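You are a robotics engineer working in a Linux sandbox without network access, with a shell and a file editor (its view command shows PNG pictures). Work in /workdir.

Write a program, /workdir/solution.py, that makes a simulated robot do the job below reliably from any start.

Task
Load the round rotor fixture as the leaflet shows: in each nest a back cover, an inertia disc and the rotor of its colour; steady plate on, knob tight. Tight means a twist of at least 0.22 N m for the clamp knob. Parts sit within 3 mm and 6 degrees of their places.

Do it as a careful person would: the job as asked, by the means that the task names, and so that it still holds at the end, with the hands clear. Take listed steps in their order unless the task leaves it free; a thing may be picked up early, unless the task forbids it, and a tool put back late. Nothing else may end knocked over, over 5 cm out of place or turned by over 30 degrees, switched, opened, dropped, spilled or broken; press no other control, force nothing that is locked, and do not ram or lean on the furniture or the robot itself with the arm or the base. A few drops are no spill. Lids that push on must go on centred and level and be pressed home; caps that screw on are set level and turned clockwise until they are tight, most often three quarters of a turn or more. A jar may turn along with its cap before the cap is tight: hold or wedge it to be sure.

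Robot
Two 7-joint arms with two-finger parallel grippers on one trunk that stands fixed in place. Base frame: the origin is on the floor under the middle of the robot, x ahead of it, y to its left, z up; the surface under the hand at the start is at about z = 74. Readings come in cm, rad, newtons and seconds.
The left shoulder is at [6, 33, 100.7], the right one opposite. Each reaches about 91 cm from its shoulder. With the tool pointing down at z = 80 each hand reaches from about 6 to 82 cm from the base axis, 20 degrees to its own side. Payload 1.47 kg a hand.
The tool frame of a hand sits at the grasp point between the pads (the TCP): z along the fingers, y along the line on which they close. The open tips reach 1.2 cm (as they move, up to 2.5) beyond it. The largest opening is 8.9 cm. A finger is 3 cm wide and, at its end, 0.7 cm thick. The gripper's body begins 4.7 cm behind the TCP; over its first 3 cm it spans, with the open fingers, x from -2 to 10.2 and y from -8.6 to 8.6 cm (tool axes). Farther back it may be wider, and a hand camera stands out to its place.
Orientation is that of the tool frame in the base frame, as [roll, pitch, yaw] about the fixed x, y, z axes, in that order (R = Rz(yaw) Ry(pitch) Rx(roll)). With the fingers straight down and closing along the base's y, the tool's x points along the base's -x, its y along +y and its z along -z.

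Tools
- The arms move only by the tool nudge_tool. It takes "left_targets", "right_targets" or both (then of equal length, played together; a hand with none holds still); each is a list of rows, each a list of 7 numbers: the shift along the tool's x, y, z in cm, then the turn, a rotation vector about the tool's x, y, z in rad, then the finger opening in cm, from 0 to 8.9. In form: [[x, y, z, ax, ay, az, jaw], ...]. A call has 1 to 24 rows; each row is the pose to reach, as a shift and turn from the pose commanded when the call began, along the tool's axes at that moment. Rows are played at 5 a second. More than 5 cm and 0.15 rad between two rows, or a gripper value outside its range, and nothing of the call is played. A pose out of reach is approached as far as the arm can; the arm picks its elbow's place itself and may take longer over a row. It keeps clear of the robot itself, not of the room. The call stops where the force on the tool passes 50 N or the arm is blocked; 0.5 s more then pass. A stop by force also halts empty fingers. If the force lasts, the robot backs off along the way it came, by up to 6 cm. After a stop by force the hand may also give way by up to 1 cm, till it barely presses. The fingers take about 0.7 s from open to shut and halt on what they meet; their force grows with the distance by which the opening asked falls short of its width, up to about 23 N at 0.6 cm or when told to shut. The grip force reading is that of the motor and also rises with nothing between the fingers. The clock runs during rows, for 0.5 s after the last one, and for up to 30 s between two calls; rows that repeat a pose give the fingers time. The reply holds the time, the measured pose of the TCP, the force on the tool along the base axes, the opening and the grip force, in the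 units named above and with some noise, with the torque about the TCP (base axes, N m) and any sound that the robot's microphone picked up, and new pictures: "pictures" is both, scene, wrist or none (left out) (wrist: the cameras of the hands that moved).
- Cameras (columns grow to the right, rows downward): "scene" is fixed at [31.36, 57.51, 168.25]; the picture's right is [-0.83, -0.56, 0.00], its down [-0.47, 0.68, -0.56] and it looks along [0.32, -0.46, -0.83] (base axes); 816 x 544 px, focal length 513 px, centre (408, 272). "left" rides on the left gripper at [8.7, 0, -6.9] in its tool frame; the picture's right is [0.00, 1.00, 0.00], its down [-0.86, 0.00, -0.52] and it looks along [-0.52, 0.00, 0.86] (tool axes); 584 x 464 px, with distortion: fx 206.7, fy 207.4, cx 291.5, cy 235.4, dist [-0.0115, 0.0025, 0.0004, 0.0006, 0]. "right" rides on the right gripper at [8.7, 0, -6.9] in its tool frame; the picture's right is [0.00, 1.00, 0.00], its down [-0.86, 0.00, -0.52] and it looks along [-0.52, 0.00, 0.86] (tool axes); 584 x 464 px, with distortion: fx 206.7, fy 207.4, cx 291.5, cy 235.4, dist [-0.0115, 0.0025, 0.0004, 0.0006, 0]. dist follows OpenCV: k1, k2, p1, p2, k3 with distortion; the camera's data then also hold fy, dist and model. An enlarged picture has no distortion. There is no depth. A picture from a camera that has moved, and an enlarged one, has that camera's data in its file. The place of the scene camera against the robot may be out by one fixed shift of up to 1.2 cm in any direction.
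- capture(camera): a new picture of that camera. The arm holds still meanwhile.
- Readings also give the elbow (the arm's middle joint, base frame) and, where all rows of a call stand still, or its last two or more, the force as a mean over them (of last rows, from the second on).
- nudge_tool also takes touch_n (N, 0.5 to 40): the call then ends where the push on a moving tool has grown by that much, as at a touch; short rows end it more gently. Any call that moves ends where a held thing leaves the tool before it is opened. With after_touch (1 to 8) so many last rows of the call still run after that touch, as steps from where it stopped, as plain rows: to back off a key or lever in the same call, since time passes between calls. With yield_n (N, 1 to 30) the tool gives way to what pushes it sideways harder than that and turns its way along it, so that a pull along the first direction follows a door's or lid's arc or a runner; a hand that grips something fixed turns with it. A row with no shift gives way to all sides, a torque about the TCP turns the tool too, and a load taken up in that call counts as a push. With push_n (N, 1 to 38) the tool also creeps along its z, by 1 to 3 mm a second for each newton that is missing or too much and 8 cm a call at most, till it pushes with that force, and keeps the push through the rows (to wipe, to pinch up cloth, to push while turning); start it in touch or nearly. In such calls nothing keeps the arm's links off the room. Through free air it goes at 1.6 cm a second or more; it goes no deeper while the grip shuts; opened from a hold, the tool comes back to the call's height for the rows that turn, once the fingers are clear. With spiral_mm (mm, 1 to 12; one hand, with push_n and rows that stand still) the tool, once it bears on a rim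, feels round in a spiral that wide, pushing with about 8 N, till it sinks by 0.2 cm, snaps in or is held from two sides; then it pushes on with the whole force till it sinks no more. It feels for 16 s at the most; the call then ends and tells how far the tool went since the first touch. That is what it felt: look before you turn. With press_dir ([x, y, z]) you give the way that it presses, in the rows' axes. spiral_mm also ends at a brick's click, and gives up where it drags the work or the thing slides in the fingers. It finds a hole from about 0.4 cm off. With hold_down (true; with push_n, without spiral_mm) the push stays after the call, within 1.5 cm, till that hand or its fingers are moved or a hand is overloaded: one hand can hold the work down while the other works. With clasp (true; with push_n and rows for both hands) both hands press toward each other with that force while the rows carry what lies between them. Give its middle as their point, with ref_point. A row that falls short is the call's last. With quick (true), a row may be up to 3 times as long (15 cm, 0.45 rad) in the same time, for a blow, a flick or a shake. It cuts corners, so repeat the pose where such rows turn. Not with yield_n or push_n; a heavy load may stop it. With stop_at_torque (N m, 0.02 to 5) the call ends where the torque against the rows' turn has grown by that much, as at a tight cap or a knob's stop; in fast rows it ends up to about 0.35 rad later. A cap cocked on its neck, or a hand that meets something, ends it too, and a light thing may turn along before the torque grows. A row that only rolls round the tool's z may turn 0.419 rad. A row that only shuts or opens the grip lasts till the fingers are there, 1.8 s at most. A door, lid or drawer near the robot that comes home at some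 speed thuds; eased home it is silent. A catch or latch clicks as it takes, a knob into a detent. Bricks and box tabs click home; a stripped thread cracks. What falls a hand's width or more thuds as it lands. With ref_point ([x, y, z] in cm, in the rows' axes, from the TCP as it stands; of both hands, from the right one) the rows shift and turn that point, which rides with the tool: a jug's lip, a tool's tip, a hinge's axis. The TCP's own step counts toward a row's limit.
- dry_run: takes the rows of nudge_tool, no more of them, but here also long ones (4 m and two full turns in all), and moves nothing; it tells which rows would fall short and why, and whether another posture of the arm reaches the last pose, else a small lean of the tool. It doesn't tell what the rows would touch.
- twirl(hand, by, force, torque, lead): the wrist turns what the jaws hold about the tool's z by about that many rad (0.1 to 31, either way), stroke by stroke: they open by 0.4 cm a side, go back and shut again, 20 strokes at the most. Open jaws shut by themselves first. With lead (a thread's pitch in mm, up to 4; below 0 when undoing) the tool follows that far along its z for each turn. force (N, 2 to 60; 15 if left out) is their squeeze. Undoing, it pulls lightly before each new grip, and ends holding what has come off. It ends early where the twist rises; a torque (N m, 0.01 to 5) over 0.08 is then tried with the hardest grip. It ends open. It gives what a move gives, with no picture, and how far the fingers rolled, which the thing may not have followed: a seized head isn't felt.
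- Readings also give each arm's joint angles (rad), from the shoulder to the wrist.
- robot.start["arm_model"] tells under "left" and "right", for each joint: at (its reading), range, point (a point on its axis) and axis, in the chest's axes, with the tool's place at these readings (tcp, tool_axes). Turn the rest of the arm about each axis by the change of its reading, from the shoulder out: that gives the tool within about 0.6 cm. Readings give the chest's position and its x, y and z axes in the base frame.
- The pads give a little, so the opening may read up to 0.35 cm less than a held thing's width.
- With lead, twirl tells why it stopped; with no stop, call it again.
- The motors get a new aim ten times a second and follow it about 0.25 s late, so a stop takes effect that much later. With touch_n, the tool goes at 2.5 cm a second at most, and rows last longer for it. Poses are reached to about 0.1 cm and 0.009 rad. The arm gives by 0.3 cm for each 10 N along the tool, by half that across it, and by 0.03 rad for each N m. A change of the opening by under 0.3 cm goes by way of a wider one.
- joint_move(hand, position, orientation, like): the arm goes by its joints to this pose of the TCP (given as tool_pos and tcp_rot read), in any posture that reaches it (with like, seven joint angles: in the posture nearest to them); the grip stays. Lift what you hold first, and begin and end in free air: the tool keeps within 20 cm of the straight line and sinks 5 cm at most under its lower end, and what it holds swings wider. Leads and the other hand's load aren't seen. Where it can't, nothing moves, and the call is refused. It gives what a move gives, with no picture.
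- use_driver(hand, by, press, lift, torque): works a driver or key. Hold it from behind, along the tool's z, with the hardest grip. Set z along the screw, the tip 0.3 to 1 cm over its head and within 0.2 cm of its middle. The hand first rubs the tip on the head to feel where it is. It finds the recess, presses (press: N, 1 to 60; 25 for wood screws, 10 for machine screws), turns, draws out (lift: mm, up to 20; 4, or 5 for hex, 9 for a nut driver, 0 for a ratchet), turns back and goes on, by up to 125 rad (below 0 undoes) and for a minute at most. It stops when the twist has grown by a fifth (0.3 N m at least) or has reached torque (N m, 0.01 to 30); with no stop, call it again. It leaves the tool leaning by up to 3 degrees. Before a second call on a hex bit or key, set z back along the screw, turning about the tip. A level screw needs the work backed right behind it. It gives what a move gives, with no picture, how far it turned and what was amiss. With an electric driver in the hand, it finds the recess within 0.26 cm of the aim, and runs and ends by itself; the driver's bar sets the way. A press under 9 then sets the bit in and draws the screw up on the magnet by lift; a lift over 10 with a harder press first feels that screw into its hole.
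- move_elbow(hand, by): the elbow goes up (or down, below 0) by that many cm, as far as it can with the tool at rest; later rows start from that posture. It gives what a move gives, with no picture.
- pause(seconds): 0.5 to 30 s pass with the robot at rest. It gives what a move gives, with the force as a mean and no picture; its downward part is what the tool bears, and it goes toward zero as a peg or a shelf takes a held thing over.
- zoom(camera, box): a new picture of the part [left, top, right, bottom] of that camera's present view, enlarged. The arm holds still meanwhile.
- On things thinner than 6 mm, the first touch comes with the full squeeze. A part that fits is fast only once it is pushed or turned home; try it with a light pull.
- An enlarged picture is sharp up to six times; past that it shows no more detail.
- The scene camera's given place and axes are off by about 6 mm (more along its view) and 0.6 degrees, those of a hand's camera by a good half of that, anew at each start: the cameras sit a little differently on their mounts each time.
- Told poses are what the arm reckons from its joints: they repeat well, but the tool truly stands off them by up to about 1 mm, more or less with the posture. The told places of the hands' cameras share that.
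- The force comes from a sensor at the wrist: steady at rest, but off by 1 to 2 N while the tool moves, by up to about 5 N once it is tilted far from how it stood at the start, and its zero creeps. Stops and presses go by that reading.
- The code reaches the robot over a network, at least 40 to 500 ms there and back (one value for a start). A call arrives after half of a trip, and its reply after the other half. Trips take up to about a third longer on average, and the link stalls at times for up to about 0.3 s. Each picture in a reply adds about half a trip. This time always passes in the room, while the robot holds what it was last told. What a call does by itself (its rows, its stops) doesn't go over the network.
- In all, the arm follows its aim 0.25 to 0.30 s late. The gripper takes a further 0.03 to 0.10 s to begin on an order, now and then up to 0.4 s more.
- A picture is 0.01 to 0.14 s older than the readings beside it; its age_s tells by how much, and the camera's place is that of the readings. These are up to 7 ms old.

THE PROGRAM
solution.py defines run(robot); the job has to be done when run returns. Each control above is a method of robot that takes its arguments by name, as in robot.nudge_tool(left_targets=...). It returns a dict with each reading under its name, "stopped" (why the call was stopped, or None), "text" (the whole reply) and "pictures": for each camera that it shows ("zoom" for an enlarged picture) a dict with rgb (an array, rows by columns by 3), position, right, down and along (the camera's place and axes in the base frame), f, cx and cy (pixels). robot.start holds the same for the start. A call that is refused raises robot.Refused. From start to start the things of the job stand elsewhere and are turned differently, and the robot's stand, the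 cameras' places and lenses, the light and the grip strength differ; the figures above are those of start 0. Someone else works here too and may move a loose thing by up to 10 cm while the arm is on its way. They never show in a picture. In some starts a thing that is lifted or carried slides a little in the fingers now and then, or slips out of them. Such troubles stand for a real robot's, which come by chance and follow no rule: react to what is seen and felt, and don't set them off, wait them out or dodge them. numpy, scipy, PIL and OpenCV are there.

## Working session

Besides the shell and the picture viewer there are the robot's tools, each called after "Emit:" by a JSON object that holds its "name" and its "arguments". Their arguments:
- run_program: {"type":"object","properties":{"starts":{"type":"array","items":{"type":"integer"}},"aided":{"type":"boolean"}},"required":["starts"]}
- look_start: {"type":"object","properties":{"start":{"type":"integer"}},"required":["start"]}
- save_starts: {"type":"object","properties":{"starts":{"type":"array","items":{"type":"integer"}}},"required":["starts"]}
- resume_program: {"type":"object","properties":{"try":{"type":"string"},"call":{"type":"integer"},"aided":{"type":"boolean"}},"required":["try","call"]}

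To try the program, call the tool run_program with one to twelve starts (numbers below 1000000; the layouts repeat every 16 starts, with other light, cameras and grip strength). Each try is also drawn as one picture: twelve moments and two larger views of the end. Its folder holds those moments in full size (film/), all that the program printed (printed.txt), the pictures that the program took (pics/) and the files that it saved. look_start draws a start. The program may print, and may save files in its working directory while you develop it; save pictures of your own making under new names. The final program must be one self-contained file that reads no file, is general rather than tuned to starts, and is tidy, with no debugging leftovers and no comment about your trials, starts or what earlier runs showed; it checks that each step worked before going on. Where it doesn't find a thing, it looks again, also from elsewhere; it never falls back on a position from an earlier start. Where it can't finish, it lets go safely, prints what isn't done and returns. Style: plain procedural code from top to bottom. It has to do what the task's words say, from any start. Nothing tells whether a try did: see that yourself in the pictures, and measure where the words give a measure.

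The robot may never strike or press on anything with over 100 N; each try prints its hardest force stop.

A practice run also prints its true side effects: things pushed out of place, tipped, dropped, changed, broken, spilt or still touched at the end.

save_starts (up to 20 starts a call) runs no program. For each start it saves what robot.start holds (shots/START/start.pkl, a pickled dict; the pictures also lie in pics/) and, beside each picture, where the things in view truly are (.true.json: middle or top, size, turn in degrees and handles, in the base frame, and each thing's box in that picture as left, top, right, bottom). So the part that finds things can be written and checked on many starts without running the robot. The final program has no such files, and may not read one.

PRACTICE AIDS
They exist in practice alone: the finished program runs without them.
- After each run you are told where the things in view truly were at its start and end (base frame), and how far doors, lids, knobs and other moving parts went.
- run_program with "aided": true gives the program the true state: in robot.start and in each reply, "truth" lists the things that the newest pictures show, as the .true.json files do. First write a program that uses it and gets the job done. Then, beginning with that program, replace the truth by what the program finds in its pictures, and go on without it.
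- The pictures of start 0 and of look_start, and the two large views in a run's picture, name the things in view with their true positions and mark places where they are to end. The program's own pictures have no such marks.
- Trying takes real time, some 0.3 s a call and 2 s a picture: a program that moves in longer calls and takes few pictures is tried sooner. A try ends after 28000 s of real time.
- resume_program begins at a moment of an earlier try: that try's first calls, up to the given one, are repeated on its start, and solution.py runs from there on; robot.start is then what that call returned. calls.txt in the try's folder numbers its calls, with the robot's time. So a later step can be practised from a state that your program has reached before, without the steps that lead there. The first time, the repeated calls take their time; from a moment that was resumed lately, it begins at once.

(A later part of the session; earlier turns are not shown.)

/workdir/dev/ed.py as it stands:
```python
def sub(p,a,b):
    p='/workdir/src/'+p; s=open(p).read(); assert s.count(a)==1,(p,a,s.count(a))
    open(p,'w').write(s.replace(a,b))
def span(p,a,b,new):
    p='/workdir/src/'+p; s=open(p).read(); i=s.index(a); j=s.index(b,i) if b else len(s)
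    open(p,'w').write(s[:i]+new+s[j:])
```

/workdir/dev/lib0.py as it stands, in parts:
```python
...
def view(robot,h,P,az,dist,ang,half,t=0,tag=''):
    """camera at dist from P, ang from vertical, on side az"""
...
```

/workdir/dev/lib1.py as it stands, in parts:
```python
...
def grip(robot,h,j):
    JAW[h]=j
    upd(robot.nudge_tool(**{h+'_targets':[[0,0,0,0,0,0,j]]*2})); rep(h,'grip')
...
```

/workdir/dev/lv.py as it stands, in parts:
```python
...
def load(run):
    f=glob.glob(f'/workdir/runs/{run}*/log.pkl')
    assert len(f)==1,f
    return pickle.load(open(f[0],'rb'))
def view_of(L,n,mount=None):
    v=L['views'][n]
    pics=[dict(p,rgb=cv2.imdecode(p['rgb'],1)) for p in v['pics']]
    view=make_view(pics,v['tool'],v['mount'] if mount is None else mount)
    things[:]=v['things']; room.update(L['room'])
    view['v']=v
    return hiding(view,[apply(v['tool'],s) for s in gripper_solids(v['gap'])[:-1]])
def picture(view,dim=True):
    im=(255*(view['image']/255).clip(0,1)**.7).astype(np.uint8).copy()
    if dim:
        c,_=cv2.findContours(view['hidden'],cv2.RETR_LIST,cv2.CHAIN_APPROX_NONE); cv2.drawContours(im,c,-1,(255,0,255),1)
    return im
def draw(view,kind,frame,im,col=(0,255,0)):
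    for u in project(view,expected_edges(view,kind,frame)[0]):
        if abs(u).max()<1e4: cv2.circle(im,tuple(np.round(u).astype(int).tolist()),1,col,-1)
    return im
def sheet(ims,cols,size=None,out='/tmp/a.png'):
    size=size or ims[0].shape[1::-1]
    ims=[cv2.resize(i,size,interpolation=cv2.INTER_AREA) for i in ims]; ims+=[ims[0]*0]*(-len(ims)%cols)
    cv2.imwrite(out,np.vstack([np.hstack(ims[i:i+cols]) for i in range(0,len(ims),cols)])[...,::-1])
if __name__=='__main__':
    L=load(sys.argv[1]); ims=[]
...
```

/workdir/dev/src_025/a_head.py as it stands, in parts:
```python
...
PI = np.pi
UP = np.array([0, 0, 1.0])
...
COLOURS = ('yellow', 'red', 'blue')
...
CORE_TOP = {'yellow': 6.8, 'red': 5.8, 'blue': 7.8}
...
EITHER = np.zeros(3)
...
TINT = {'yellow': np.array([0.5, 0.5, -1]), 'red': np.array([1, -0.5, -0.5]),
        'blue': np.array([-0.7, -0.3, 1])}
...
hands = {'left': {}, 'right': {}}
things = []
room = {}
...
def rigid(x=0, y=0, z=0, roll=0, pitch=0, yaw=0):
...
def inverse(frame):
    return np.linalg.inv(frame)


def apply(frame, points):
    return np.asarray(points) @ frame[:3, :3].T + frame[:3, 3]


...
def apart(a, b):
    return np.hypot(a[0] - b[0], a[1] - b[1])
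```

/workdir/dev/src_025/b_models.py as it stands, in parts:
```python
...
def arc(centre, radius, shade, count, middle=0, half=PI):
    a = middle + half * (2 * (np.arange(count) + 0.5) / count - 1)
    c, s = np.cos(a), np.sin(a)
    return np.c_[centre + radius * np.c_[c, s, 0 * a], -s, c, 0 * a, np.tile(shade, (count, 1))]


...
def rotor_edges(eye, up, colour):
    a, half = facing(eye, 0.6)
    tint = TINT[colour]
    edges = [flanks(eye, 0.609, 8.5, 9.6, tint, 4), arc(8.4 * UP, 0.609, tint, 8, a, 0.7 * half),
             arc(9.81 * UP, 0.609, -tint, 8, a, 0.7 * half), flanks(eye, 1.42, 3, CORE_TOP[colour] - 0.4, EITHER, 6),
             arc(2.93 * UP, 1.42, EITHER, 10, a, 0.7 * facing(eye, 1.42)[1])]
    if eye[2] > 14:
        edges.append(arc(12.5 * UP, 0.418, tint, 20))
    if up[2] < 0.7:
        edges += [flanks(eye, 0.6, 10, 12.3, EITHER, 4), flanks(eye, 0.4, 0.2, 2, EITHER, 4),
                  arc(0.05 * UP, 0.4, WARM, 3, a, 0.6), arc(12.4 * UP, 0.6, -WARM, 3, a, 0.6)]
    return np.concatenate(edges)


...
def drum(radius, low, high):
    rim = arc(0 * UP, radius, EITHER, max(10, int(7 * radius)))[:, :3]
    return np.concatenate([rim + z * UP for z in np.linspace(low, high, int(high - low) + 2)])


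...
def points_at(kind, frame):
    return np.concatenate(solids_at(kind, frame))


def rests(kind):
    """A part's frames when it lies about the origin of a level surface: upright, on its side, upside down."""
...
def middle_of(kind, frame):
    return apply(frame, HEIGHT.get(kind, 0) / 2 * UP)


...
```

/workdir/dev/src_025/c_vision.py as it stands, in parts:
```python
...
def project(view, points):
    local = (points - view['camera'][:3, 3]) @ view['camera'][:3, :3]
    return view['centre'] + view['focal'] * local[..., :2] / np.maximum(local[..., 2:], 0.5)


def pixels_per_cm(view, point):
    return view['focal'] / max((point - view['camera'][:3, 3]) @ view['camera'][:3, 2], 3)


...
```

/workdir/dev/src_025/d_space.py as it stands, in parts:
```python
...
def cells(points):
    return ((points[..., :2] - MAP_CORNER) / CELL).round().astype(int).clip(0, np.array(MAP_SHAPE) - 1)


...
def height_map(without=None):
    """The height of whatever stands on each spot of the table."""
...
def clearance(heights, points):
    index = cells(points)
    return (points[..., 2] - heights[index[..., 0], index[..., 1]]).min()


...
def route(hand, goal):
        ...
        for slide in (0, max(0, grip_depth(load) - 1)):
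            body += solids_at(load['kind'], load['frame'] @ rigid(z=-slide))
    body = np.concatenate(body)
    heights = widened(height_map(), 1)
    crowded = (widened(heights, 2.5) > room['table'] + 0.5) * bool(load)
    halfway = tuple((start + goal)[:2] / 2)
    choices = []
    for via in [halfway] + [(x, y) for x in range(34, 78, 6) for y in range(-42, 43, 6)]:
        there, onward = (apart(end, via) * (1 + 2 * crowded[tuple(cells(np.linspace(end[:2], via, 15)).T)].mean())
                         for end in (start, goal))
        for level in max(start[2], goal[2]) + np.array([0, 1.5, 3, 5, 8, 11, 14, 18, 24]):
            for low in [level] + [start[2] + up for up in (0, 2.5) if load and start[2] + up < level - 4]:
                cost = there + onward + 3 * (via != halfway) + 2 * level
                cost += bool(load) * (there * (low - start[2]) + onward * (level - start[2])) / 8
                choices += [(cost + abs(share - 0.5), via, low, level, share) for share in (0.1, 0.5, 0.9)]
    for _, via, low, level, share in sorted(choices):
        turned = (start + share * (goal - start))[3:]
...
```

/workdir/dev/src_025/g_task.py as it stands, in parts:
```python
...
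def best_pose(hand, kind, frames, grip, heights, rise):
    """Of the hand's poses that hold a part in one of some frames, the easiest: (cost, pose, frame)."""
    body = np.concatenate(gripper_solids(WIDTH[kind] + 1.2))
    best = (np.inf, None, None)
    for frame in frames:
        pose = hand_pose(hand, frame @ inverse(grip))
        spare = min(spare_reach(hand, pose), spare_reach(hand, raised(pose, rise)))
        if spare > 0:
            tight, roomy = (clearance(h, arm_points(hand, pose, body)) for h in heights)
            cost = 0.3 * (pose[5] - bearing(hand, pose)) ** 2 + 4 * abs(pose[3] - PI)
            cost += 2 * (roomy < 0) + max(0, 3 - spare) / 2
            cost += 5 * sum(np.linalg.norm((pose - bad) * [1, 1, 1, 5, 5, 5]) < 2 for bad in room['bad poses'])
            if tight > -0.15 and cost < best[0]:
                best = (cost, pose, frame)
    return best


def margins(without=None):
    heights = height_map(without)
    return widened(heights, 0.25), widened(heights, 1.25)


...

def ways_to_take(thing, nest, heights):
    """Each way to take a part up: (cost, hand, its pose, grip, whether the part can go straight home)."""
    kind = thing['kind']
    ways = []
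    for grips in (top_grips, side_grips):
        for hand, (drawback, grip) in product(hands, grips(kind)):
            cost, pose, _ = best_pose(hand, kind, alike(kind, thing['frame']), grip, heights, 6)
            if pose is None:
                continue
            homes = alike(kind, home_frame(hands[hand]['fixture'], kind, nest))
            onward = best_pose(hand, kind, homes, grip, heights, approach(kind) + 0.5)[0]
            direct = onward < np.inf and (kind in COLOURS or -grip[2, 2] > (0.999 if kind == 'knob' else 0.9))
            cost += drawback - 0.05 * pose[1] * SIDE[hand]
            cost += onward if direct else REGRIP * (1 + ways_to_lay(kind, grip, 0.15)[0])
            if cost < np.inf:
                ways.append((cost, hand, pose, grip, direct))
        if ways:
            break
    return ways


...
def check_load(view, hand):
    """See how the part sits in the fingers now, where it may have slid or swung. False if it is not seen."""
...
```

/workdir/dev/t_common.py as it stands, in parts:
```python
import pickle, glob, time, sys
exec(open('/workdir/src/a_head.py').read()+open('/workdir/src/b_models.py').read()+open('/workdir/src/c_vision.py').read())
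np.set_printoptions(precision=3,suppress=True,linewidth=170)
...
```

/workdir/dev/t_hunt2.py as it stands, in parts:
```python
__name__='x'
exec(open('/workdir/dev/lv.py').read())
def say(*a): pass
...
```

Emit:
{"name": "run_program", "arguments": {"starts": [1,3,4,6,7,8,13,14,15,20,22,23], "aided": true}}

```text
start 1: the program ran to its end; ended at 79 s after 28 calls; force stops 0; side effects: none; picture: runs/027_start1/film.png
truly, at the start (base frame, cm): small back cover middle [57.2, 14.2, 74.9], turned -102.0 degrees; small inertia disc middle [39.6, 3.9, 74.7], turned 141.0 degrees; red banded short rotor middle [65.7, -41.0, 80.8], turned -104.0 degrees; small back cover middle [42.4, 14.3, 74.9], turned -84.0 degrees; small inertia disc middle [67.9, 21.2, 74.7], turned -87.0 degrees; yellow banded short rotor middle [68.6, -29.4, 80.8], turned -104.0 degrees; small back cover middle [38.9, 39.5, 74.9], turned -162.0 degrees; small inertia disc middle [63.3, 38.2, 74.7], turned 128.0 degrees; blue banded short rotor middle [67.1, -35.2, 80.8], turned -104.0 degrees; steady plate middle [44.3, -38.5, 75.1], turned -119.0 degrees; clamp knob middle [43.4, -17.6, 75.2], turned -68.0 degrees
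truly, at the end (base frame, cm): small back cover middle [57.2, 14.2, 74.9], turned -102.0 degrees; small inertia disc middle [39.6, 3.9, 74.7], turned 141.0 degrees; red banded short rotor middle [51.8, -18.7, 75.5], turned 25.0 degrees; small back cover middle [42.4, 14.3, 74.9], turned -84.0 degrees; small inertia disc middle [67.9, 21.2, 74.7], turned -87.0 degrees; yellow banded short rotor middle [50.4, -50.3, 75.4], turned -83.0 degrees; small back cover middle [38.9, 39.5, 74.9], turned -162.0 degrees; small inertia disc middle [63.3, 38.2, 74.7], turned 128.0 degrees; blue banded short rotor middle [57.1, -33.3, 75.4], turned -161.0 degrees; steady plate middle [44.3, -38.5, 75.1], turned -119.0 degrees; clamp knob middle [43.4, -17.6, 75.2], turned -68.0 degrees
DROP yellow h 1.5 spot [ 54 -50] end [ 50.4 -50.3  75.4] dist 3.6
DROP red h 4.0 spot [ 58 -16] end [ 51.8 -18.7  75.5] dist 6.8
DROP blue h 11.5 spot [ 56 -30] end [ 57.1 -33.3  75.4] dist 3.5
0 views; 0 plans; 0 presses; 0 stops; 0 not found

start 3: the program ran to its end; ended at 91 s after 30 calls; force stops 0; side effects: none; picture: runs/027_start3/film.png
truly, at the start (base frame, cm): small back cover middle [52.7, 20.4, 74.9], turned -72.0 degrees; small inertia disc middle [42.1, 5.7, 74.7], turned -45.0 degrees; red banded short rotor middle [70.1, -34.1, 80.8], turned -82.0 degrees; small back cover middle [43.2, 18.9, 74.9], turned -112.0 degrees; small inertia disc middle [63.5, 20.9, 74.7], turned -109.0 degrees; yellow banded short rotor middle [68.5, -22.2, 80.8], turned -82.0 degrees; small back cover middle [49.3, 32.2, 74.9], turned -88.0 degrees; small inertia disc middle [63.5, 39.3, 74.7], turned 121.0 degrees; blue banded short rotor middle [69.3, -28.1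, 80.8], turned -82.0 degrees; steady plate middle [36.9, -12.8, 75.1], turned 145.0 degrees; clamp knob middle [48.5, -36.0, 75.2], turned 3.0 degrees; short rotor holder middle [69.3, -28.1, 75.4], turned -82.0 degrees
truly, at the end (base frame, cm): small back cover middle [52.7, 20.4, 74.9], turned -72.0 degrees; small inertia disc middle [42.1, 5.7, 74.7], turned -45.0 degrees; red banded short rotor middle [34.1, -52.1, 75.4], turned -62.0 degrees; small back cover middle [43.2, 18.9, 74.9], turned -112.0 degrees; small inertia disc middle [63.5, 20.9, 74.7], turned -109.0 degrees; yellow banded short rotor middle [64.0, -43.8, 75.4], turned -65.0 degrees; small back cover middle [49.3, 32.2, 74.9], turned -88.0 degrees; small inertia disc middle [63.5, 39.3, 74.7], turned 121.0 degrees; blue banded short rotor middle [49.5, -13.2, 75.5], turned -167.0 degrees; steady plate middle [36.9, -12.8, 75.1], turned 145.0 degrees; clamp knob middle [48.5, -36.0, 75.2], turned 3.0 degrees
DROP yellow h 1.5 spot [ 58 -50] end [ 64.  -43.8  75.4] dist 8.6
DROP red h 4.0 spot [ 40 -50] end [ 34.1 -52.1  75.4] dist 6.3
DROP blue h 11.5 spot [ 52 -20] end [ 49.5 -13.2  75.5] dist 7.2
0 views; 0 plans; 0 presses; 0 stops; 0 not found

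start 4: the program ran to its end; ended at 86 s after 28 calls; force stops 0; side effects: none; picture: runs/027_start4/film.png
truly, at the start (base frame, cm): small back cover middle [52.2, 18.3, 74.9], turned -62.0 degrees; small inertia disc middle [64.2, 17.7, 74.7], turned -61.0 degrees; red banded short rotor middle [70.2, -34.1, 80.8], turned -88.0 degrees; small back cover middle [68.3, 27.1, 74.9], turned -148.0 degrees; small inertia disc middle [71.9, 18.1, 74.7], turned -59.0 degrees; yellow banded short rotor middle [69.7, -22.1, 80.8], turned -88.0 degrees; small back cover middle [51.7, 43.1, 74.9], turned 128.0 degrees; small inertia disc middle [54.4, 32.9, 74.7], turned -17.0 degrees; blue banded short rotor middle [70.0, -28.1, 80.8], turned -88.0 degrees; steady plate middle [34.4, -25.7, 75.1], turned 127.0 degrees; clamp knob middle [54.2, -42.6, 75.2], turned 173.0 degrees
truly, at the end (base frame, cm): small back cover middle [52.2, 18.3, 74.9], turned -62.0 degrees; small inertia disc middle [64.2, 17.7, 74.7], turned -61.0 degrees; red banded short rotor middle [40.9, -44.6, 75.4], turned 168.0 degrees; small back cover middle [68.3, 27.1, 74.9], turned -148.0 degrees; small inertia disc middle [71.9, 18.1, 74.7], turned -59.0 degrees; yellow banded short rotor middle [59.1, -20.0, 75.4], turned -99.0 degrees; small back cover middle [51.7, 43.1, 74.9], turned 128.0 degrees; small inertia disc middle [54.4, 32.9, 74.7], turned -17.0 degrees; blue banded short rotor middle [48.4, -35.4, 75.4], turned -178.0 degrees; steady plate middle [34.4, -25.7, 75.1], turned 127.0 degrees; clamp knob middle [54.2, -42.6, 75.2], turned 173.0 degrees
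DROP yellow h 1.5 spot [ 52 -16] end [ 59.1 -20.   75.4] dist 8.1
DROP red h 11.5 spot [ 40 -50] end [ 42.  -44.4  75.4] dist 5.9
DROP blue h 4.0 spot [ 48 -30] end [ 48.4 -35.4  75.4] dist 5.4
0 views; 0 plans; 0 presses; 0 stops; 0 not found

start 6: the program ran to its end; ended at 50 s after 20 calls; force stops 0; side effects: none; picture: runs/027_start6/film.png
truly, at the start (base frame, cm): small back cover middle [54.0, 13.2, 74.9], turned -92.0 degrees; small inertia disc middle [67.6, 14.6, 74.7], turned -59.0 degrees; red banded short rotor middle [73.7, -38.7, 80.8], turned -103.0 degrees; small back cover middle [54.8, 23.9, 74.9], turned 113.0 degrees; small inertia disc middle [66.5, 27.3, 74.7], turned -97.0 degrees; yellow banded short rotor middle [76.4, -27.0, 80.8], turned -103.0 degrees; small back cover middle [72.4, 38.4, 74.9], turned -176.0 degrees; small inertia disc middle [49.4, 39.2, 74.7], turned 154.0 degrees; blue banded short rotor middle [75.0, -32.8, 80.8], turned -103.0 degrees; steady plate middle [55.2, -24.8, 75.1], turned 106.0 degrees; clamp knob middle [56.1, -49.8, 75.2], turned -138.0 degrees
truly, at the end (base frame, cm): small back cover middle [54.0, 13.2, 74.9], turned -92.0 degrees; small inertia disc middle [67.6, 14.6, 74.7], turned -59.0 degrees; red banded short rotor middle [40.1, -43.6, 75.4], turned -178.0 degrees; small back cover middle [54.8, 23.9, 74.9], turned 113.0 degrees; small inertia disc middle [66.5, 27.3, 74.7], turned -97.0 degrees; yellow banded short rotor middle [76.4, -27.0, 80.8], turned -103.0 degrees; small back cover middle [72.4, 38.4, 74.9], turned -176.0 degrees; small inertia disc middle [49.4, 39.2, 74.7], turned 154.0 degrees; blue banded short rotor middle [75.0, -32.8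, 80.8], turned -103.0 degrees; steady plate middle [55.2, -24.8, 75.1], turned 106.0 degrees; clamp knob middle [56.1, -49.8, 75.2], turned -138.0 degrees; short rotor holder middle [75.0, -32.8, 75.4], turned -103.0 degrees
lost early yellow
DROP red h 4.0 spot [ 40 -38] end [ 40.1 -43.6  75.4] dist 5.6
lost early blue
0 views; 0 plans; 0 presses; 4 stops; 0 not found

start 7: the program ran to its end; ended at 85 s after 29 calls; force stops 0; side effects: none; picture: runs/027_start7/film.png
truly, at the start (base frame, cm): small back cover middle [54.4, 9.2, 74.9], turned 22.0 degrees; small inertia disc middle [74.3, 12.3, 74.7], turned -162.0 degrees; red banded short rotor middle [67.2, -38.1, 80.8], turned -70.0 degrees; small back cover middle [63.9, 8.9, 74.9], turned -65.0 degrees; small inertia disc middle [66.1, 20.6, 74.7], turned -70.0 degrees; yellow banded short rotor middle [63.1, -26.8, 80.8], turned -70.0 degrees; small back cover middle [63.7, 30.6, 74.9], turned 16.0 degrees; small inertia disc middle [42.1, 28.3, 74.7], turned -139.0 degrees; blue banded short rotor middle [65.2, -32.4, 80.8], turned -70.0 degrees; steady plate middle [40.5, -31.5, 75.1], turned 54.0 degrees; clamp knob middle [69.8, -49.1, 75.2], turned 30.0 degrees
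truly, at the end (base frame, cm): small back cover middle [54.4, 9.2, 74.9], turned 22.0 degrees; small inertia disc middle [74.3, 12.3, 74.7], turned -162.0 degrees; red banded short rotor middle [50.6, -27.6, 75.4], turned -87.0 degrees; small back cover middle [63.9, 8.9, 74.9], turned -65.0 degrees; small inertia disc middle [66.1, 20.6, 74.7], turned -70.0 degrees; yellow banded short rotor middle [54.8, -43.4, 75.4], turned -71.0 degrees; small back cover middle [63.7, 30.6, 74.9], turned 16.0 degrees; small inertia disc middle [42.1, 28.3, 74.7], turned -139.0 degrees; blue banded short rotor middle [44.9, -48.6, 75.4], turned -78.0 degrees; steady plate middle [40.3, -31.7, 75.1], turned 49.0 degrees; clamp knob middle [69.8, -49.1, 75.2], turned 30.0 degrees
DROP yellow h 1.5 spot [ 48 -50] end [ 54.8 -43.4  75.4] dist 9.5
DROP red h 11.5 spot [ 48 -16] end [ 50.6 -27.6  75.4] dist 11.9
DROP blue h 4.0 spot [ 40 -50] end [ 44.9 -48.6  75.4] dist 5.1
0 views; 0 plans; 0 presses; 0 stops; 0 not found

start 8: the program ran to its end; ended at 63 s after 25 calls; force stops 0; side effects: none; picture: runs/027_start8/film.png
truly, at the start (base frame, cm): small back cover middle [51.7, 13.6, 74.9], turned -92.0 degrees; small inertia disc middle [45.7, -10.8, 74.7], turned 175.0 degrees; red banded short rotor middle [76.0, -35.3, 80.8], turned -70.0 degrees; small back cover middle [66.2, 13.9, 74.9], turned -130.0 degrees; small inertia disc middle [74.4, 25.3, 74.7], turned -119.0 degrees; yellow banded short rotor middle [71.9, -24.0, 80.8], turned -70.0 degrees; small back cover middle [59.4, 32.2, 74.9], turned -100.0 degrees; small inertia disc middle [77.2, 34.1, 74.7], turned 170.0 degrees; blue banded short rotor middle [74.0, -29.6, 80.8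], turned -70.0 degrees; steady plate middle [44.9, -25.9, 75.1], turned 68.0 degrees; clamp knob middle [59.8, -20.6, 75.2], turned -92.0 degrees
truly, at the end (base frame, cm): small back cover middle [51.7, 13.6, 74.9], turned -92.0 degrees; small inertia disc middle [45.7, -10.8, 74.7], turned 175.0 degrees; red banded short rotor middle [76.0, -35.3, 80.8], turned -70.0 degrees; small back cover middle [66.2, 13.9, 74.9], turned -130.0 degrees; small inertia disc middle [74.4, 25.3, 74.7], turned -119.0 degrees; yellow banded short rotor middle [63.6, -48.6, 75.4], turned -83.0 degrees; small back cover middle [59.4, 32.2, 74.9], turned -100.0 degrees; small inertia disc middle [77.2, 34.1, 74.7], turned 170.0 degrees; blue banded short rotor middle [32.6, -43.7, 75.4], turned -129.0 degrees; steady plate middle [44.9, -25.9, 75.1], turned 68.0 degrees; clamp knob middle [59.8, -20.6, 75.2], turned -92.0 degrees
DROP yellow h 4.0 spot [ 54 -50] end [ 63.6 -48.6  75.4] dist 9.7
lost early red
DROP blue h 11.5 spot [ 40 -50] end [ 32.6 -43.7  75.4] dist 9.7
0 views; 0 plans; 0 presses; 2 stops; 0 not found

start 13: the program ran to its end; ended at 85 s after 29 calls; force stops 0; side effects: none; picture: runs/027_start13/film.png
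truly, at the start (base frame, cm): small back cover middle [52.0, 25.5, 74.9], turned 116.0 degrees; small inertia disc middle [69.6, 29.6, 74.7], turned 63.0 degrees; red banded short rotor middle [63.1, -24.8, 80.8], turned -107.0 degrees; small back cover middle [58.5, 38.3, 74.9], turned -85.0 degrees; small inertia disc middle [45.3, 37.3, 74.7], turned 107.0 degrees; yellow banded short rotor middle [66.6, -13.3, 80.8], turned -107.0 degrees; small back cover middle [47.5, 48.7, 74.9], turned -24.0 degrees; small inertia disc middle [57.2, 48.1, 74.7], turned -103.0 degrees; blue banded short rotor middle [64.9, -19.1, 80.8], turned -107.0 degrees; steady plate middle [38.3, -15.4, 75.1], turned -46.0 degrees; clamp knob middle [53.0, -32.6, 75.2], turned 144.0 degrees
truly, at the end (base frame, cm): small back cover middle [52.0, 25.5, 74.9], turned 116.0 degrees; small inertia disc middle [69.6, 29.6, 74.7], turned 63.0 degrees; red banded short rotor middle [41.5, -42.7, 75.4], turned -174.0 degrees; small back cover middle [58.5, 38.3, 74.9], turned -85.0 degrees; small inertia disc middle [45.3, 37.3, 74.7], turned 107.0 degrees; yellow banded short rotor middle [49.4, -50.8, 75.4], turned -165.0 degrees; small back cover middle [47.5, 48.7, 74.9], turned -24.0 degrees; small inertia disc middle [57.2, 48.1, 74.7], turned -103.0 degrees; blue banded short rotor middle [54.1, -24.6, 75.4], turned 31.0 degrees; steady plate middle [38.3, -15.4, 75.1], turned -46.0 degrees; clamp knob middle [53.0, -32.6, 75.2], turned 144.0 degrees
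DROP yellow h 4.0 spot [ 40 -50] end [ 45.3 -49.7  75.4] dist 5.3
DROP red h 11.5 spot [ 40 -36] end [ 41.5 -42.7  75.4] dist 6.9
DROP blue h 1.5 spot [ 52 -16] end [ 54.1 -24.6  75.4] dist 8.9
0 views; 0 plans; 0 presses; 0 stops; 0 not found

start 14: the program ran to its end; ended at 85 s after 30 calls; force stops 0; side effects: none; picture: runs/027_start14/film.png
truly, at the start (base frame, cm): small back cover middle [44.2, 17.5, 74.9], turned -108.0 degrees; small inertia disc middle [75.9, -3.2, 74.7], turned -90.0 degrees; red banded short rotor middle [66.2, -34.6, 80.8], turned -70.0 degrees; small back cover middle [59.6, 21.9, 74.9], turned -135.0 degrees; small inertia disc middle [68.7, 20.4, 74.7], turned 95.0 degrees; yellow banded short rotor middle [62.1, -23.4, 80.8], turned -70.0 degrees; small back cover middle [65.4, 41.5, 74.9], turned 26.0 degrees; small inertia disc middle [61.3, 33.2, 74.7], turned 58.0 degrees; blue banded short rotor middle [64.1, -29.0, 80.8], turned -70.0 degrees; steady plate middle [34.8, -8.1, 75.1], turned 12.0 degrees; clamp knob middle [48.5, -49.5, 75.2], turned 33.0 degrees
truly, at the end (base frame, cm): small back cover middle [44.2, 17.5, 74.9], turned -108.0 degrees; small inertia disc middle [75.9, -3.2, 74.7], turned -90.0 degrees; red banded short rotor middle [41.1, -16.0, 75.4], turned -89.0 degrees; small back cover middle [59.6, 21.9, 74.9], turned -135.0 degrees; small inertia disc middle [68.7, 20.4, 74.7], turned 95.0 degrees; yellow banded short rotor middle [45.0, -34.2, 75.4], turned -130.0 degrees; small back cover middle [65.4, 41.5, 74.9], turned 26.0 degrees; small inertia disc middle [61.3, 33.2, 74.7], turned 58.0 degrees; blue banded short rotor middle [52.2, -37.5, 75.4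], turned -128.0 degrees; steady plate middle [34.8, -8.1, 75.1], turned 12.0 degrees; clamp knob middle [48.5, -49.5, 75.2], turned 33.0 degrees
DROP yellow h 11.5 spot [ 40 -30] end [ 45.  -34.2  75.4] dist 6.5
DROP red h 4.0 spot [ 48 -16] end [ 41.1 -16.   75.4] dist 6.9
DROP blue h 1.5 spot [ 56 -40] end [ 52.2 -37.5  75.4] dist 4.5
0 views; 0 plans; 0 presses; 0 stops; 0 not found

start 15: the program ran to its end; ended at 89 s after 29 calls; force stops 0; side effects: none; picture: runs/027_start15/film.png
truly, at the start (base frame, cm): small back cover middle [58.3, 20.0, 74.9], turned -76.0 degrees; small inertia disc middle [43.1, 16.0, 74.7], turned -151.0 degrees; red banded short rotor middle [71.0, -36.3, 80.8], turned -75.0 degrees; small back cover middle [70.9, 29.4, 74.9], turned -81.0 degrees; small inertia disc middle [76.0, 11.7, 74.7], turned -125.0 degrees; yellow banded short rotor middle [68.0, -24.7, 80.8], turned -75.0 degrees; small back cover middle [60.0, 39.3, 74.9], turned -157.0 degrees; small inertia disc middle [49.8, 32.6, 74.7], turned 136.0 degrees; blue banded short rotor middle [69.5, -30.5, 80.8], turned -75.0 degrees; steady plate middle [43.4, -25.4, 75.1], turned -96.0 degrees; clamp knob middle [54.9, -31.5, 75.2], turned -32.0 degrees
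truly, at the end (base frame, cm): small back cover middle [58.3, 20.0, 74.9], turned -76.0 degrees; small inertia disc middle [43.1, 16.0, 74.7], turned -151.0 degrees; red banded short rotor middle [65.0, -54.5, 75.4], turned -109.0 degrees; small back cover middle [70.9, 29.4, 74.9], turned -81.0 degrees; small inertia disc middle [76.0, 11.7, 74.7], turned -125.0 degrees; yellow banded short rotor middle [32.6, -48.8, 75.4], turned -100.0 degrees; small back cover middle [60.0, 39.3, 74.9], turned -157.0 degrees; small inertia disc middle [49.8, 32.6, 74.7], turned 136.0 degrees; blue banded short rotor middle [53.9, -49.4, 75.4], turned -102.0 degrees; steady plate middle [43.4, -25.4, 75.1], turned -96.0 degrees; clamp knob middle [54.9, -31.5, 75.2], turned -32.0 degrees
DROP yellow h 11.5 spot [ 40 -50] end [ 32.6 -48.8  75.4] dist 7.5
DROP red h 1.5 spot [ 58 -50] end [ 65.  -54.5  75.4] dist 8.3
DROP blue h 4.0 spot [ 50 -48] end [ 53.9 -49.4  75.4] dist 4.1
0 views; 0 plans; 0 presses; 0 stops; 0 not found

start 20: the program ran to its end; ended at 82 s after 29 calls; force stops 0; side effects: none; picture: runs/027_start20/film.png
truly, at the start (base frame, cm): small back cover middle [52.2, 18.3, 74.9], turned -62.0 degrees; small inertia disc middle [64.2, 17.7, 74.7], turned -61.0 degrees; red banded short rotor middle [70.2, -34.1, 80.8], turned -88.0 degrees; small back cover middle [68.3, 27.1, 74.9], turned -148.0 degrees; small inertia disc middle [71.9, 18.1, 74.7], turned -59.0 degrees; yellow banded short rotor middle [69.7, -22.1, 80.8], turned -88.0 degrees; small back cover middle [51.7, 43.1, 74.9], turned 128.0 degrees; small inertia disc middle [54.4, 32.9, 74.7], turned -17.0 degrees; blue banded short rotor middle [70.0,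 -28.1, 80.8], turned -88.0 degrees; steady plate middle [34.4, -25.7, 75.1], turned 127.0 degrees; clamp knob middle [54.2, -42.6, 75.2], turned 173.0 degrees
truly, at the end (base frame, cm): small back cover middle [52.2, 18.3, 74.9], turned -62.0 degrees; small inertia disc middle [64.2, 17.7, 74.7], turned -61.0 degrees; red banded short rotor middle [32.5, -45.7, 75.4], turned -99.0 degrees; small back cover middle [68.3, 27.1, 74.9], turned -148.0 degrees; small inertia disc middle [71.9, 18.1, 74.7], turned -59.0 degrees; yellow banded short rotor middle [56.8, -19.6, 75.4], turned -137.0 degrees; small back cover middle [51.7, 43.1, 74.9], turned 128.0 degrees; small inertia disc middle [54.4, 32.9, 74.7], turned -17.0 degrees; blue banded short rotor middle [47.4, -36.6, 75.4], turned 172.0 degrees; steady plate middle [34.4, -25.7, 75.1], turned 127.0 degrees; clamp knob middle [54.2, -42.6, 75.2], turned 173.0 degrees
DROP yellow h 4.0 spot [ 52 -16] end [ 56.8 -19.6  75.4] dist 6.0
DROP red h 1.5 spot [ 40 -50] end [ 32.5 -45.7  75.4] dist 8.6
DROP blue h 11.5 spot [ 48 -30] end [ 47.4 -36.6  75.4] dist 6.6
0 views; 0 plans; 0 presses; 0 stops; 0 not found

start 22: the program ran to its end; ended at 49 s after 20 calls; force stops 0; side effects: none; picture: runs/027_start22/film.png
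truly, at the start (base frame, cm): small back cover middle [54.0, 13.2, 74.9], turned -92.0 degrees; small inertia disc middle [67.6, 14.6, 74.7], turned -59.0 degrees; red banded short rotor middle [73.7, -38.7, 80.8], turned -103.0 degrees; small back cover middle [54.8, 23.9, 74.9], turned 113.0 degrees; small inertia disc middle [66.5, 27.3, 74.7], turned -97.0 degrees; yellow banded short rotor middle [76.4, -27.0, 80.8], turned -103.0 degrees; small back cover middle [72.4, 38.4, 74.9], turned -176.0 degrees; small inertia disc middle [49.4, 39.2, 74.7], turned 154.0 degrees; blue banded short rotor middle [75.0, -32.8, 80.8], turned -103.0 degrees; steady plate middle [55.2, -24.8, 75.1], turned 106.0 degrees; clamp knob middle [56.1, -49.8, 75.2], turned -138.0 degrees
truly, at the end (base frame, cm): small back cover middle [54.0, 13.2, 74.9], turned -92.0 degrees; small inertia disc middle [67.6, 14.6, 74.7], turned -59.0 degrees; red banded short rotor middle [44.5, -33.8, 75.4], turned -46.0 degrees; small back cover middle [54.8, 23.9, 74.9], turned 113.0 degrees; small inertia disc middle [66.5, 27.3, 74.7], turned -97.0 degrees; yellow banded short rotor middle [76.4, -27.0, 80.8], turned -103.0 degrees; small back cover middle [72.4, 38.4, 74.9], turned -176.0 degrees; small inertia disc middle [49.4, 39.2, 74.7], turned 154.0 degrees; blue banded short rotor middle [75.0, -32.8, 80.8], turned -103.0 degrees; steady plate middle [55.2, -24.8, 75.1], turned 106.0 degrees; clamp knob middle [56.1, -49.8, 75.2], turned -138.0 degrees; short rotor holder middle [75.0, -32.8, 75.4], turned -103.0 degrees
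lost early yellow
DROP red h 11.5 spot [ 40 -38] end [ 44.5 -33.8  75.4] dist 6.2
lost early blue
0 views; 0 plans; 0 presses; 4 stops; 0 not found

start 23: the program ran to its end; ended at 91 s after 31 calls; force stops 0; side effects: none; picture: runs/027_start23/film.png
truly, at the start (base frame, cm): small back cover middle [54.4, 9.2, 74.9], turned 22.0 degrees; small inertia disc middle [74.3, 12.3, 74.7], turned -162.0 degrees; red banded short rotor middle [67.2, -38.1, 80.8], turned -70.0 degrees; small back cover middle [63.9, 8.9, 74.9], turned -65.0 degrees; small inertia disc middle [66.1, 20.6, 74.7], turned -70.0 degrees; yellow banded short rotor middle [63.1, -26.8, 80.8], turned -70.0 degrees; small back cover middle [63.7, 30.6, 74.9], turned 16.0 degrees; small inertia disc middle [42.1, 28.3, 74.7], turned -139.0 degrees; blue banded short rotor middle [65.2, -32.4, 80.8], turned -70.0 degrees; steady plate middle [40.5, -31.5, 75.1], turned 54.0 degrees; clamp knob middle [69.8, -49.1, 75.2], turned 30.0 degrees
truly, at the end (base frame, cm): small back cover middle [54.4, 9.2, 74.9], turned 22.0 degrees; small inertia disc middle [74.3, 12.3, 74.7], turned -162.0 degrees; red banded short rotor middle [51.3, -27.7, 75.4], turned -99.0 degrees; small back cover middle [63.9, 8.9, 74.9], turned -65.0 degrees; small inertia disc middle [66.1, 20.6, 74.7], turned -70.0 degrees; yellow banded short rotor middle [42.6, -55.9, 75.4], turned -66.0 degrees; small back cover middle [63.7, 30.6, 74.9], turned 16.0 degrees; small inertia disc middle [42.1, 28.3, 74.7], turned -139.0 degrees; blue banded short rotor middle [36.9, -14.9, 75.4], turned -128.0 degrees; steady plate middle [40.5, -31.5, 75.1], turned 53.0 degrees; clamp knob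 middle [69.8, -49.1, 75.2], turned 30.0 degrees
DROP yellow h 1.5 spot [ 48 -50] end [ 42.6 -55.9  75.4] dist 8.0
DROP red h 11.5 spot [ 48 -16] end [ 51.3 -27.7  75.4] dist 12.2
DROP blue h 4.0 spot [ 40 -16] end [ 36.9 -14.9  75.4] dist 3.3
0 views; 0 plans; 0 presses; 0 stops; 0 not found
```

```bash
cd /workdir; cat > /tmp/t.py <<'E'
import sys; sys.path.insert(0,'dev')
from lv import *
ims=[]
for run,n in (('026_start33',38),('026_start33',33),('026_start33',60),('026_start33',61),('026_start33',64),('026_start33',58)):
    L=load(run); view=view_of(L,n); im=picture(view)
    for tag,kind,frame,guess,q in view['v']['shows']:
        if kind in COLOURS:
            for u in project(view,apply(frame,arc(CORE_TOP[kind]*UP,1.42,EITHER,40)[:,:3])): cv2.circle(im,tuple(np.round(u).astype(int).tolist()),1,(255,0,0),-1)
            c=project(view,apply(frame,6*UP)).astype(int); r=int(4.5*pixels_per_cm(view,apply(frame,6*UP)))
            pad=cv2.copyMakeBorder(im,600,600,600,600,0); ims.append(pad[600+c[1]-r:600+c[1]+r,600+c[0]-r:600+c[0]+r])
sheet(ims,3,(420,420))
E
python3 /tmp/t.py
```

```text
(no output)
```

View /tmp/a.png

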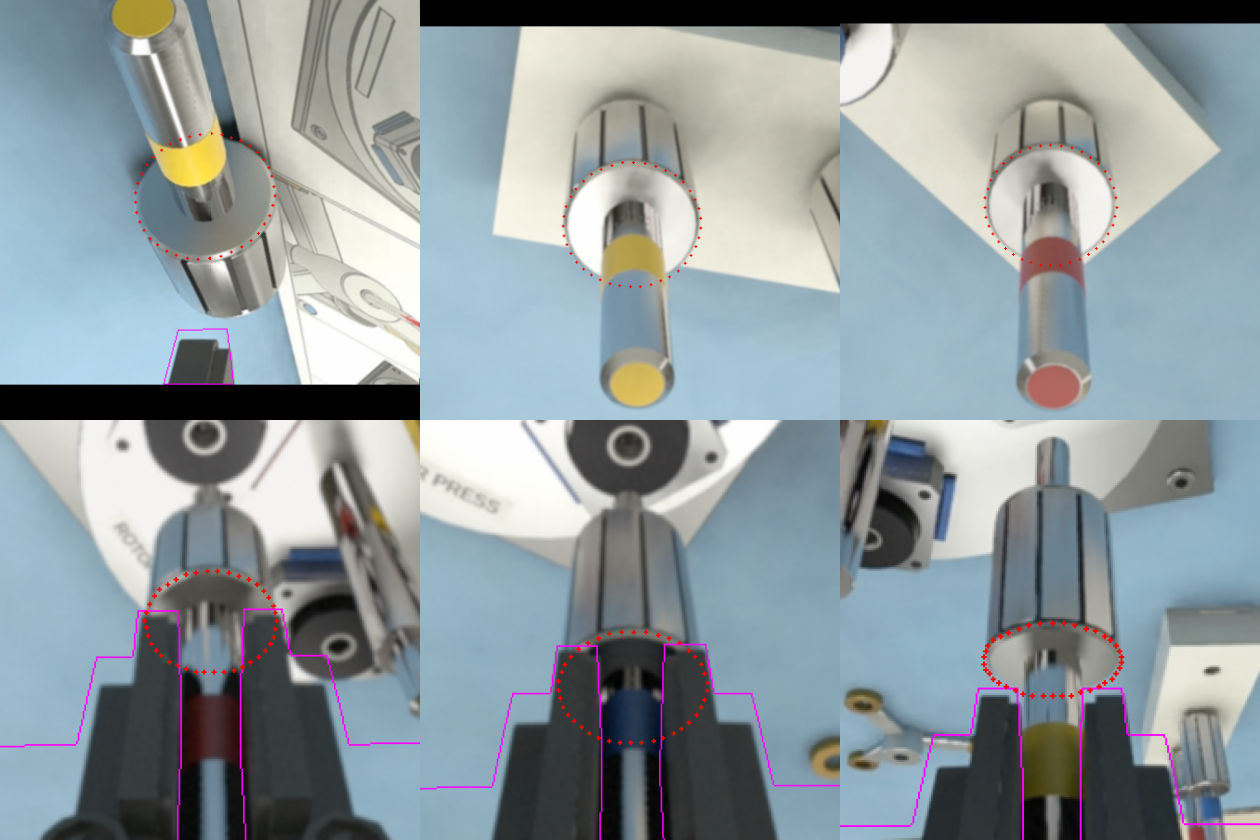

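```bash
cd /workdir; python3 - <<'E'
import sys; sys.path.insert(0,'dev')
from ed import *
sub('b_models.py',"""    tint = TINT[colour]
    edges = [flanks""","""    tint = TINT[colour]
    top = arc(12.5 * UP, 0.418, tint, 20)
    if apart(eye, UP) < 0.1 * eye[2]:
        return np.r_[top, arc(CORE_TOP[colour] * UP, 1.39, EITHER, 40)]
    edges = [flanks""")
sub('b_models.py',"edges.append(arc(12.5 * UP, 0.418, tint, 20))","edges.append(top)")
E
cat > /tmp/t.py <<'E'
import sys; sys.path.insert(0,'dev')
from lv import *
L=load('026_start33'); ims=[]
for n in (39,40,47,48,49,50):
    view=view_of(L,n); v=view['v']; hand=v['hand']
    import copy
    hands[hand]['load']=copy.deepcopy(v['load'])
    got=[]
    def show(view,tag,m,g): got.extend(m)
    ok=check_load(view,hand); m=got[0]
    t=[np.array(t['centre']) for t in v['truth'] if 'yellow' in t['name']][0]
    print(n,ok,'%.2f'%m['quality'],middle_of('yellow',m['frame'])-t,m['frame'][:3,2],[t.get('tilt') for t in v['truth'] if 'yellow' in t['name']],apply(inverse(m['frame']),view['camera'][:3,3]))
    ims.append(draw(view,'yellow',m['frame'],picture(view)))
sheet(ims,3,(500,396))
E
python3 /tmp/t.py
```

```text
Traceback (most recent call last):
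  File "/tmp/t.py", line 10, in <module>
    ok=check_load(view,hand); m=got[0]
                                ~~~^^^
IndexError: list index out of range
```

View /tmp/a.png

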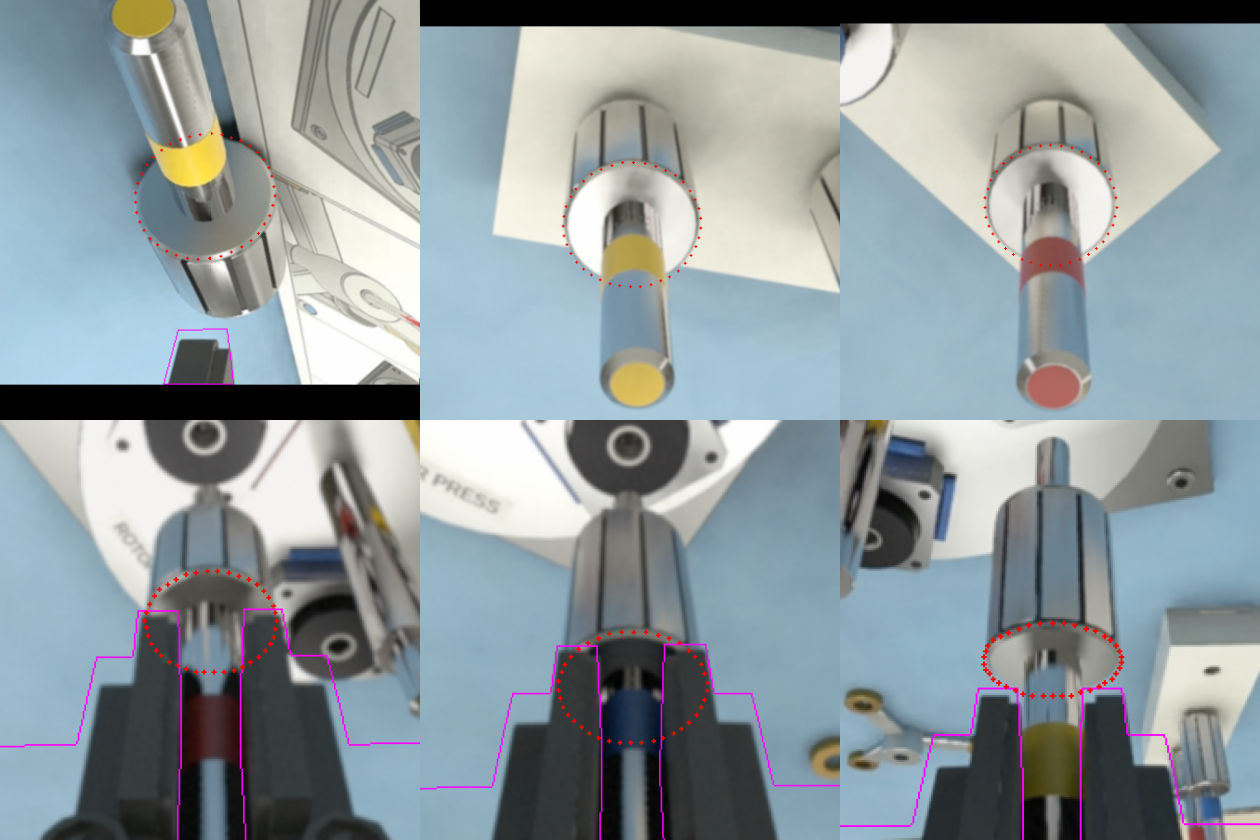

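```bash
cd /workdir; sed -i 's/    def show(view,tag,m,g): got.extend(m)/    import lv; lv.show=lambda view,tag,m,g: got.extend(m)/' /tmp/t.py; python3 /tmp/t.py
```

```text
39 False 0.58 [-0.025  0.521  1.128] [0.113 0.373 0.921] [28] [ 2.023 -0.101 19.874]
40 True 0.68 [ 0.001  0.07  -0.695] [0.027 0.07  0.997] [15] [ 0.614  0.036 21.885]
47 True 0.69 [ 0.208  0.946 -0.148] [0.031 0.117 0.993] [17] [-1.173 -0.094 21.377]
48 True 0.64 [0.181 0.835 0.038] [ 0.002 -0.004  1.   ] [8] [-1.188 -0.003 21.345]
49 True 0.50 [ 0.313  1.418 -0.015] [-0.005 -0.008  1.   ] [13] [-1.351 -0.072 20.643]
50 True 0.69 [0.16  0.795 0.033] [ 0.001 -0.009  1.   ] [8] [-0.654 -0.227 20.766]
```

View /tmp/a.png

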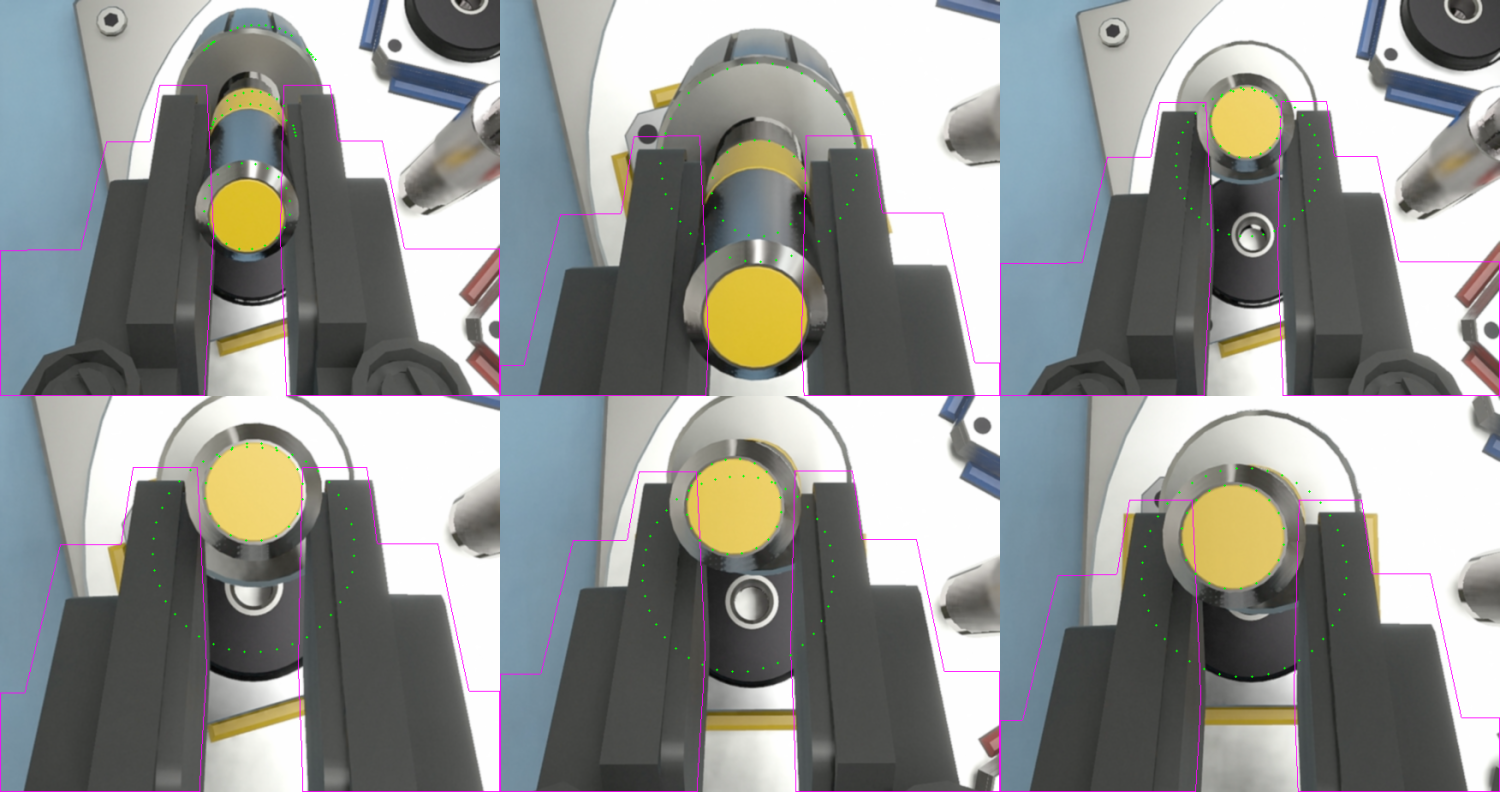

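```bash
cd /workdir; cp dev/src_025/b_models.py src/; python3 - <<'E'
import sys; sys.path.insert(0,'dev')
from ed import *
sub('g_task.py',"""            direct = onward < np.inf and (kind in COLOURS or -grip[2, 2] > (0.999 if kind == 'knob' else 0.9))
""","""            direct = onward < np.inf and fit_to_insert(kind, grip)
""")
sub('g_task.py',"""def ways_to_take(""",'''def fit_to_insert(kind, grip):
    """Whether a grip will do to put a part home. The camera must not see a rotor from its end."""
    if kind in COLOURS:
        return grip[0, 2] < 0.45
    return -grip[2, 2] > (0.999 if kind == 'knob' else 0.9)


def ways_to_take(''')
sub('d_space.py',"(1 + 2 * crowded","(1 + 4 * crowded")
E
cat > dev/t_cover.py <<'E'
"""how often does no grip fit a rotor that has rolled against something"""
import sys; sys.path.insert(0,'/workdir/dev')
from lv import *
import lv
rng=np.random.default_rng(0)
def setup(run,kind):
    L=load(run); room.update(L['room']); room['bad poses']=[]
    for call,S in sorted(L['states'].items()):
        if sum(t['home'] for t in S['things'])==6+COLOURS.index(kind): break
    for h in hands: hands[h].update(S['hands'][h])
    things[:]=[t for t in S['things'] if t['kind']!=kind]
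    return L
def rolled(kind):
    H=height_map()
    while True:
        c=room['fixture'][:2,3]+rng.uniform(-24,24,2)
        f=rigid(*c,room['table'],yaw=rng.uniform(0,2*PI))@rests(kind)[0]
        pts=np.r_[drum(0.4,0,2.4),drum(.6,6,12.5),drum(1.4,2.4,CORE_TOP[kind])]
        free=lambda f: clearance(H,apply(f,pts))>-0.1
        if not free(f): continue
        d=np.cross(f[:3,2],UP)*rng.choice([-1,1])
        for s in range(100):
            g=rigid(*0.15*d)@f
            if not free(g): return f
            f=g
if __name__=='__main__':
    N=0; bad=[]; nd=0
    for run in ('026_start32','026_start34','026_start39','026_start41'):
        for kind in COLOURS:
            L=setup(run,kind); hs=margins()
            im=cv2.cvtColor(((height_map()-room['table'])*30).clip(0,255).astype(np.uint8),cv2.COLOR_GRAY2RGB)
            for k in range(5):
                f=rolled(kind); ways=ways_to_take({'kind':kind,'frame':f},COLOURS.index(kind),hs)
                N+=1; nd+=any(w[4] for w in ways)
                col=(255,0,0) if not ways else (0,255,0) if any(w[4] for w in ways) else (255,255,0)
                for u in cells(points_at(kind,f)): im[u[0],u[1]]=col
                if not ways: bad.append((run,kind,f))
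            ims=globals().setdefault('IMS',[]); ims.append(im[60:340,160:460][::-1,::-1])
    print(N,'poses; direct',nd,'none',len(bad)); sheet(IMS,4,(330,308))
E
time python3 dev/t_cover.py
```

```text
60 poses; direct 47 none 4
real	1m48.342s
user	1m48.316s
sys	0m0.157s
```

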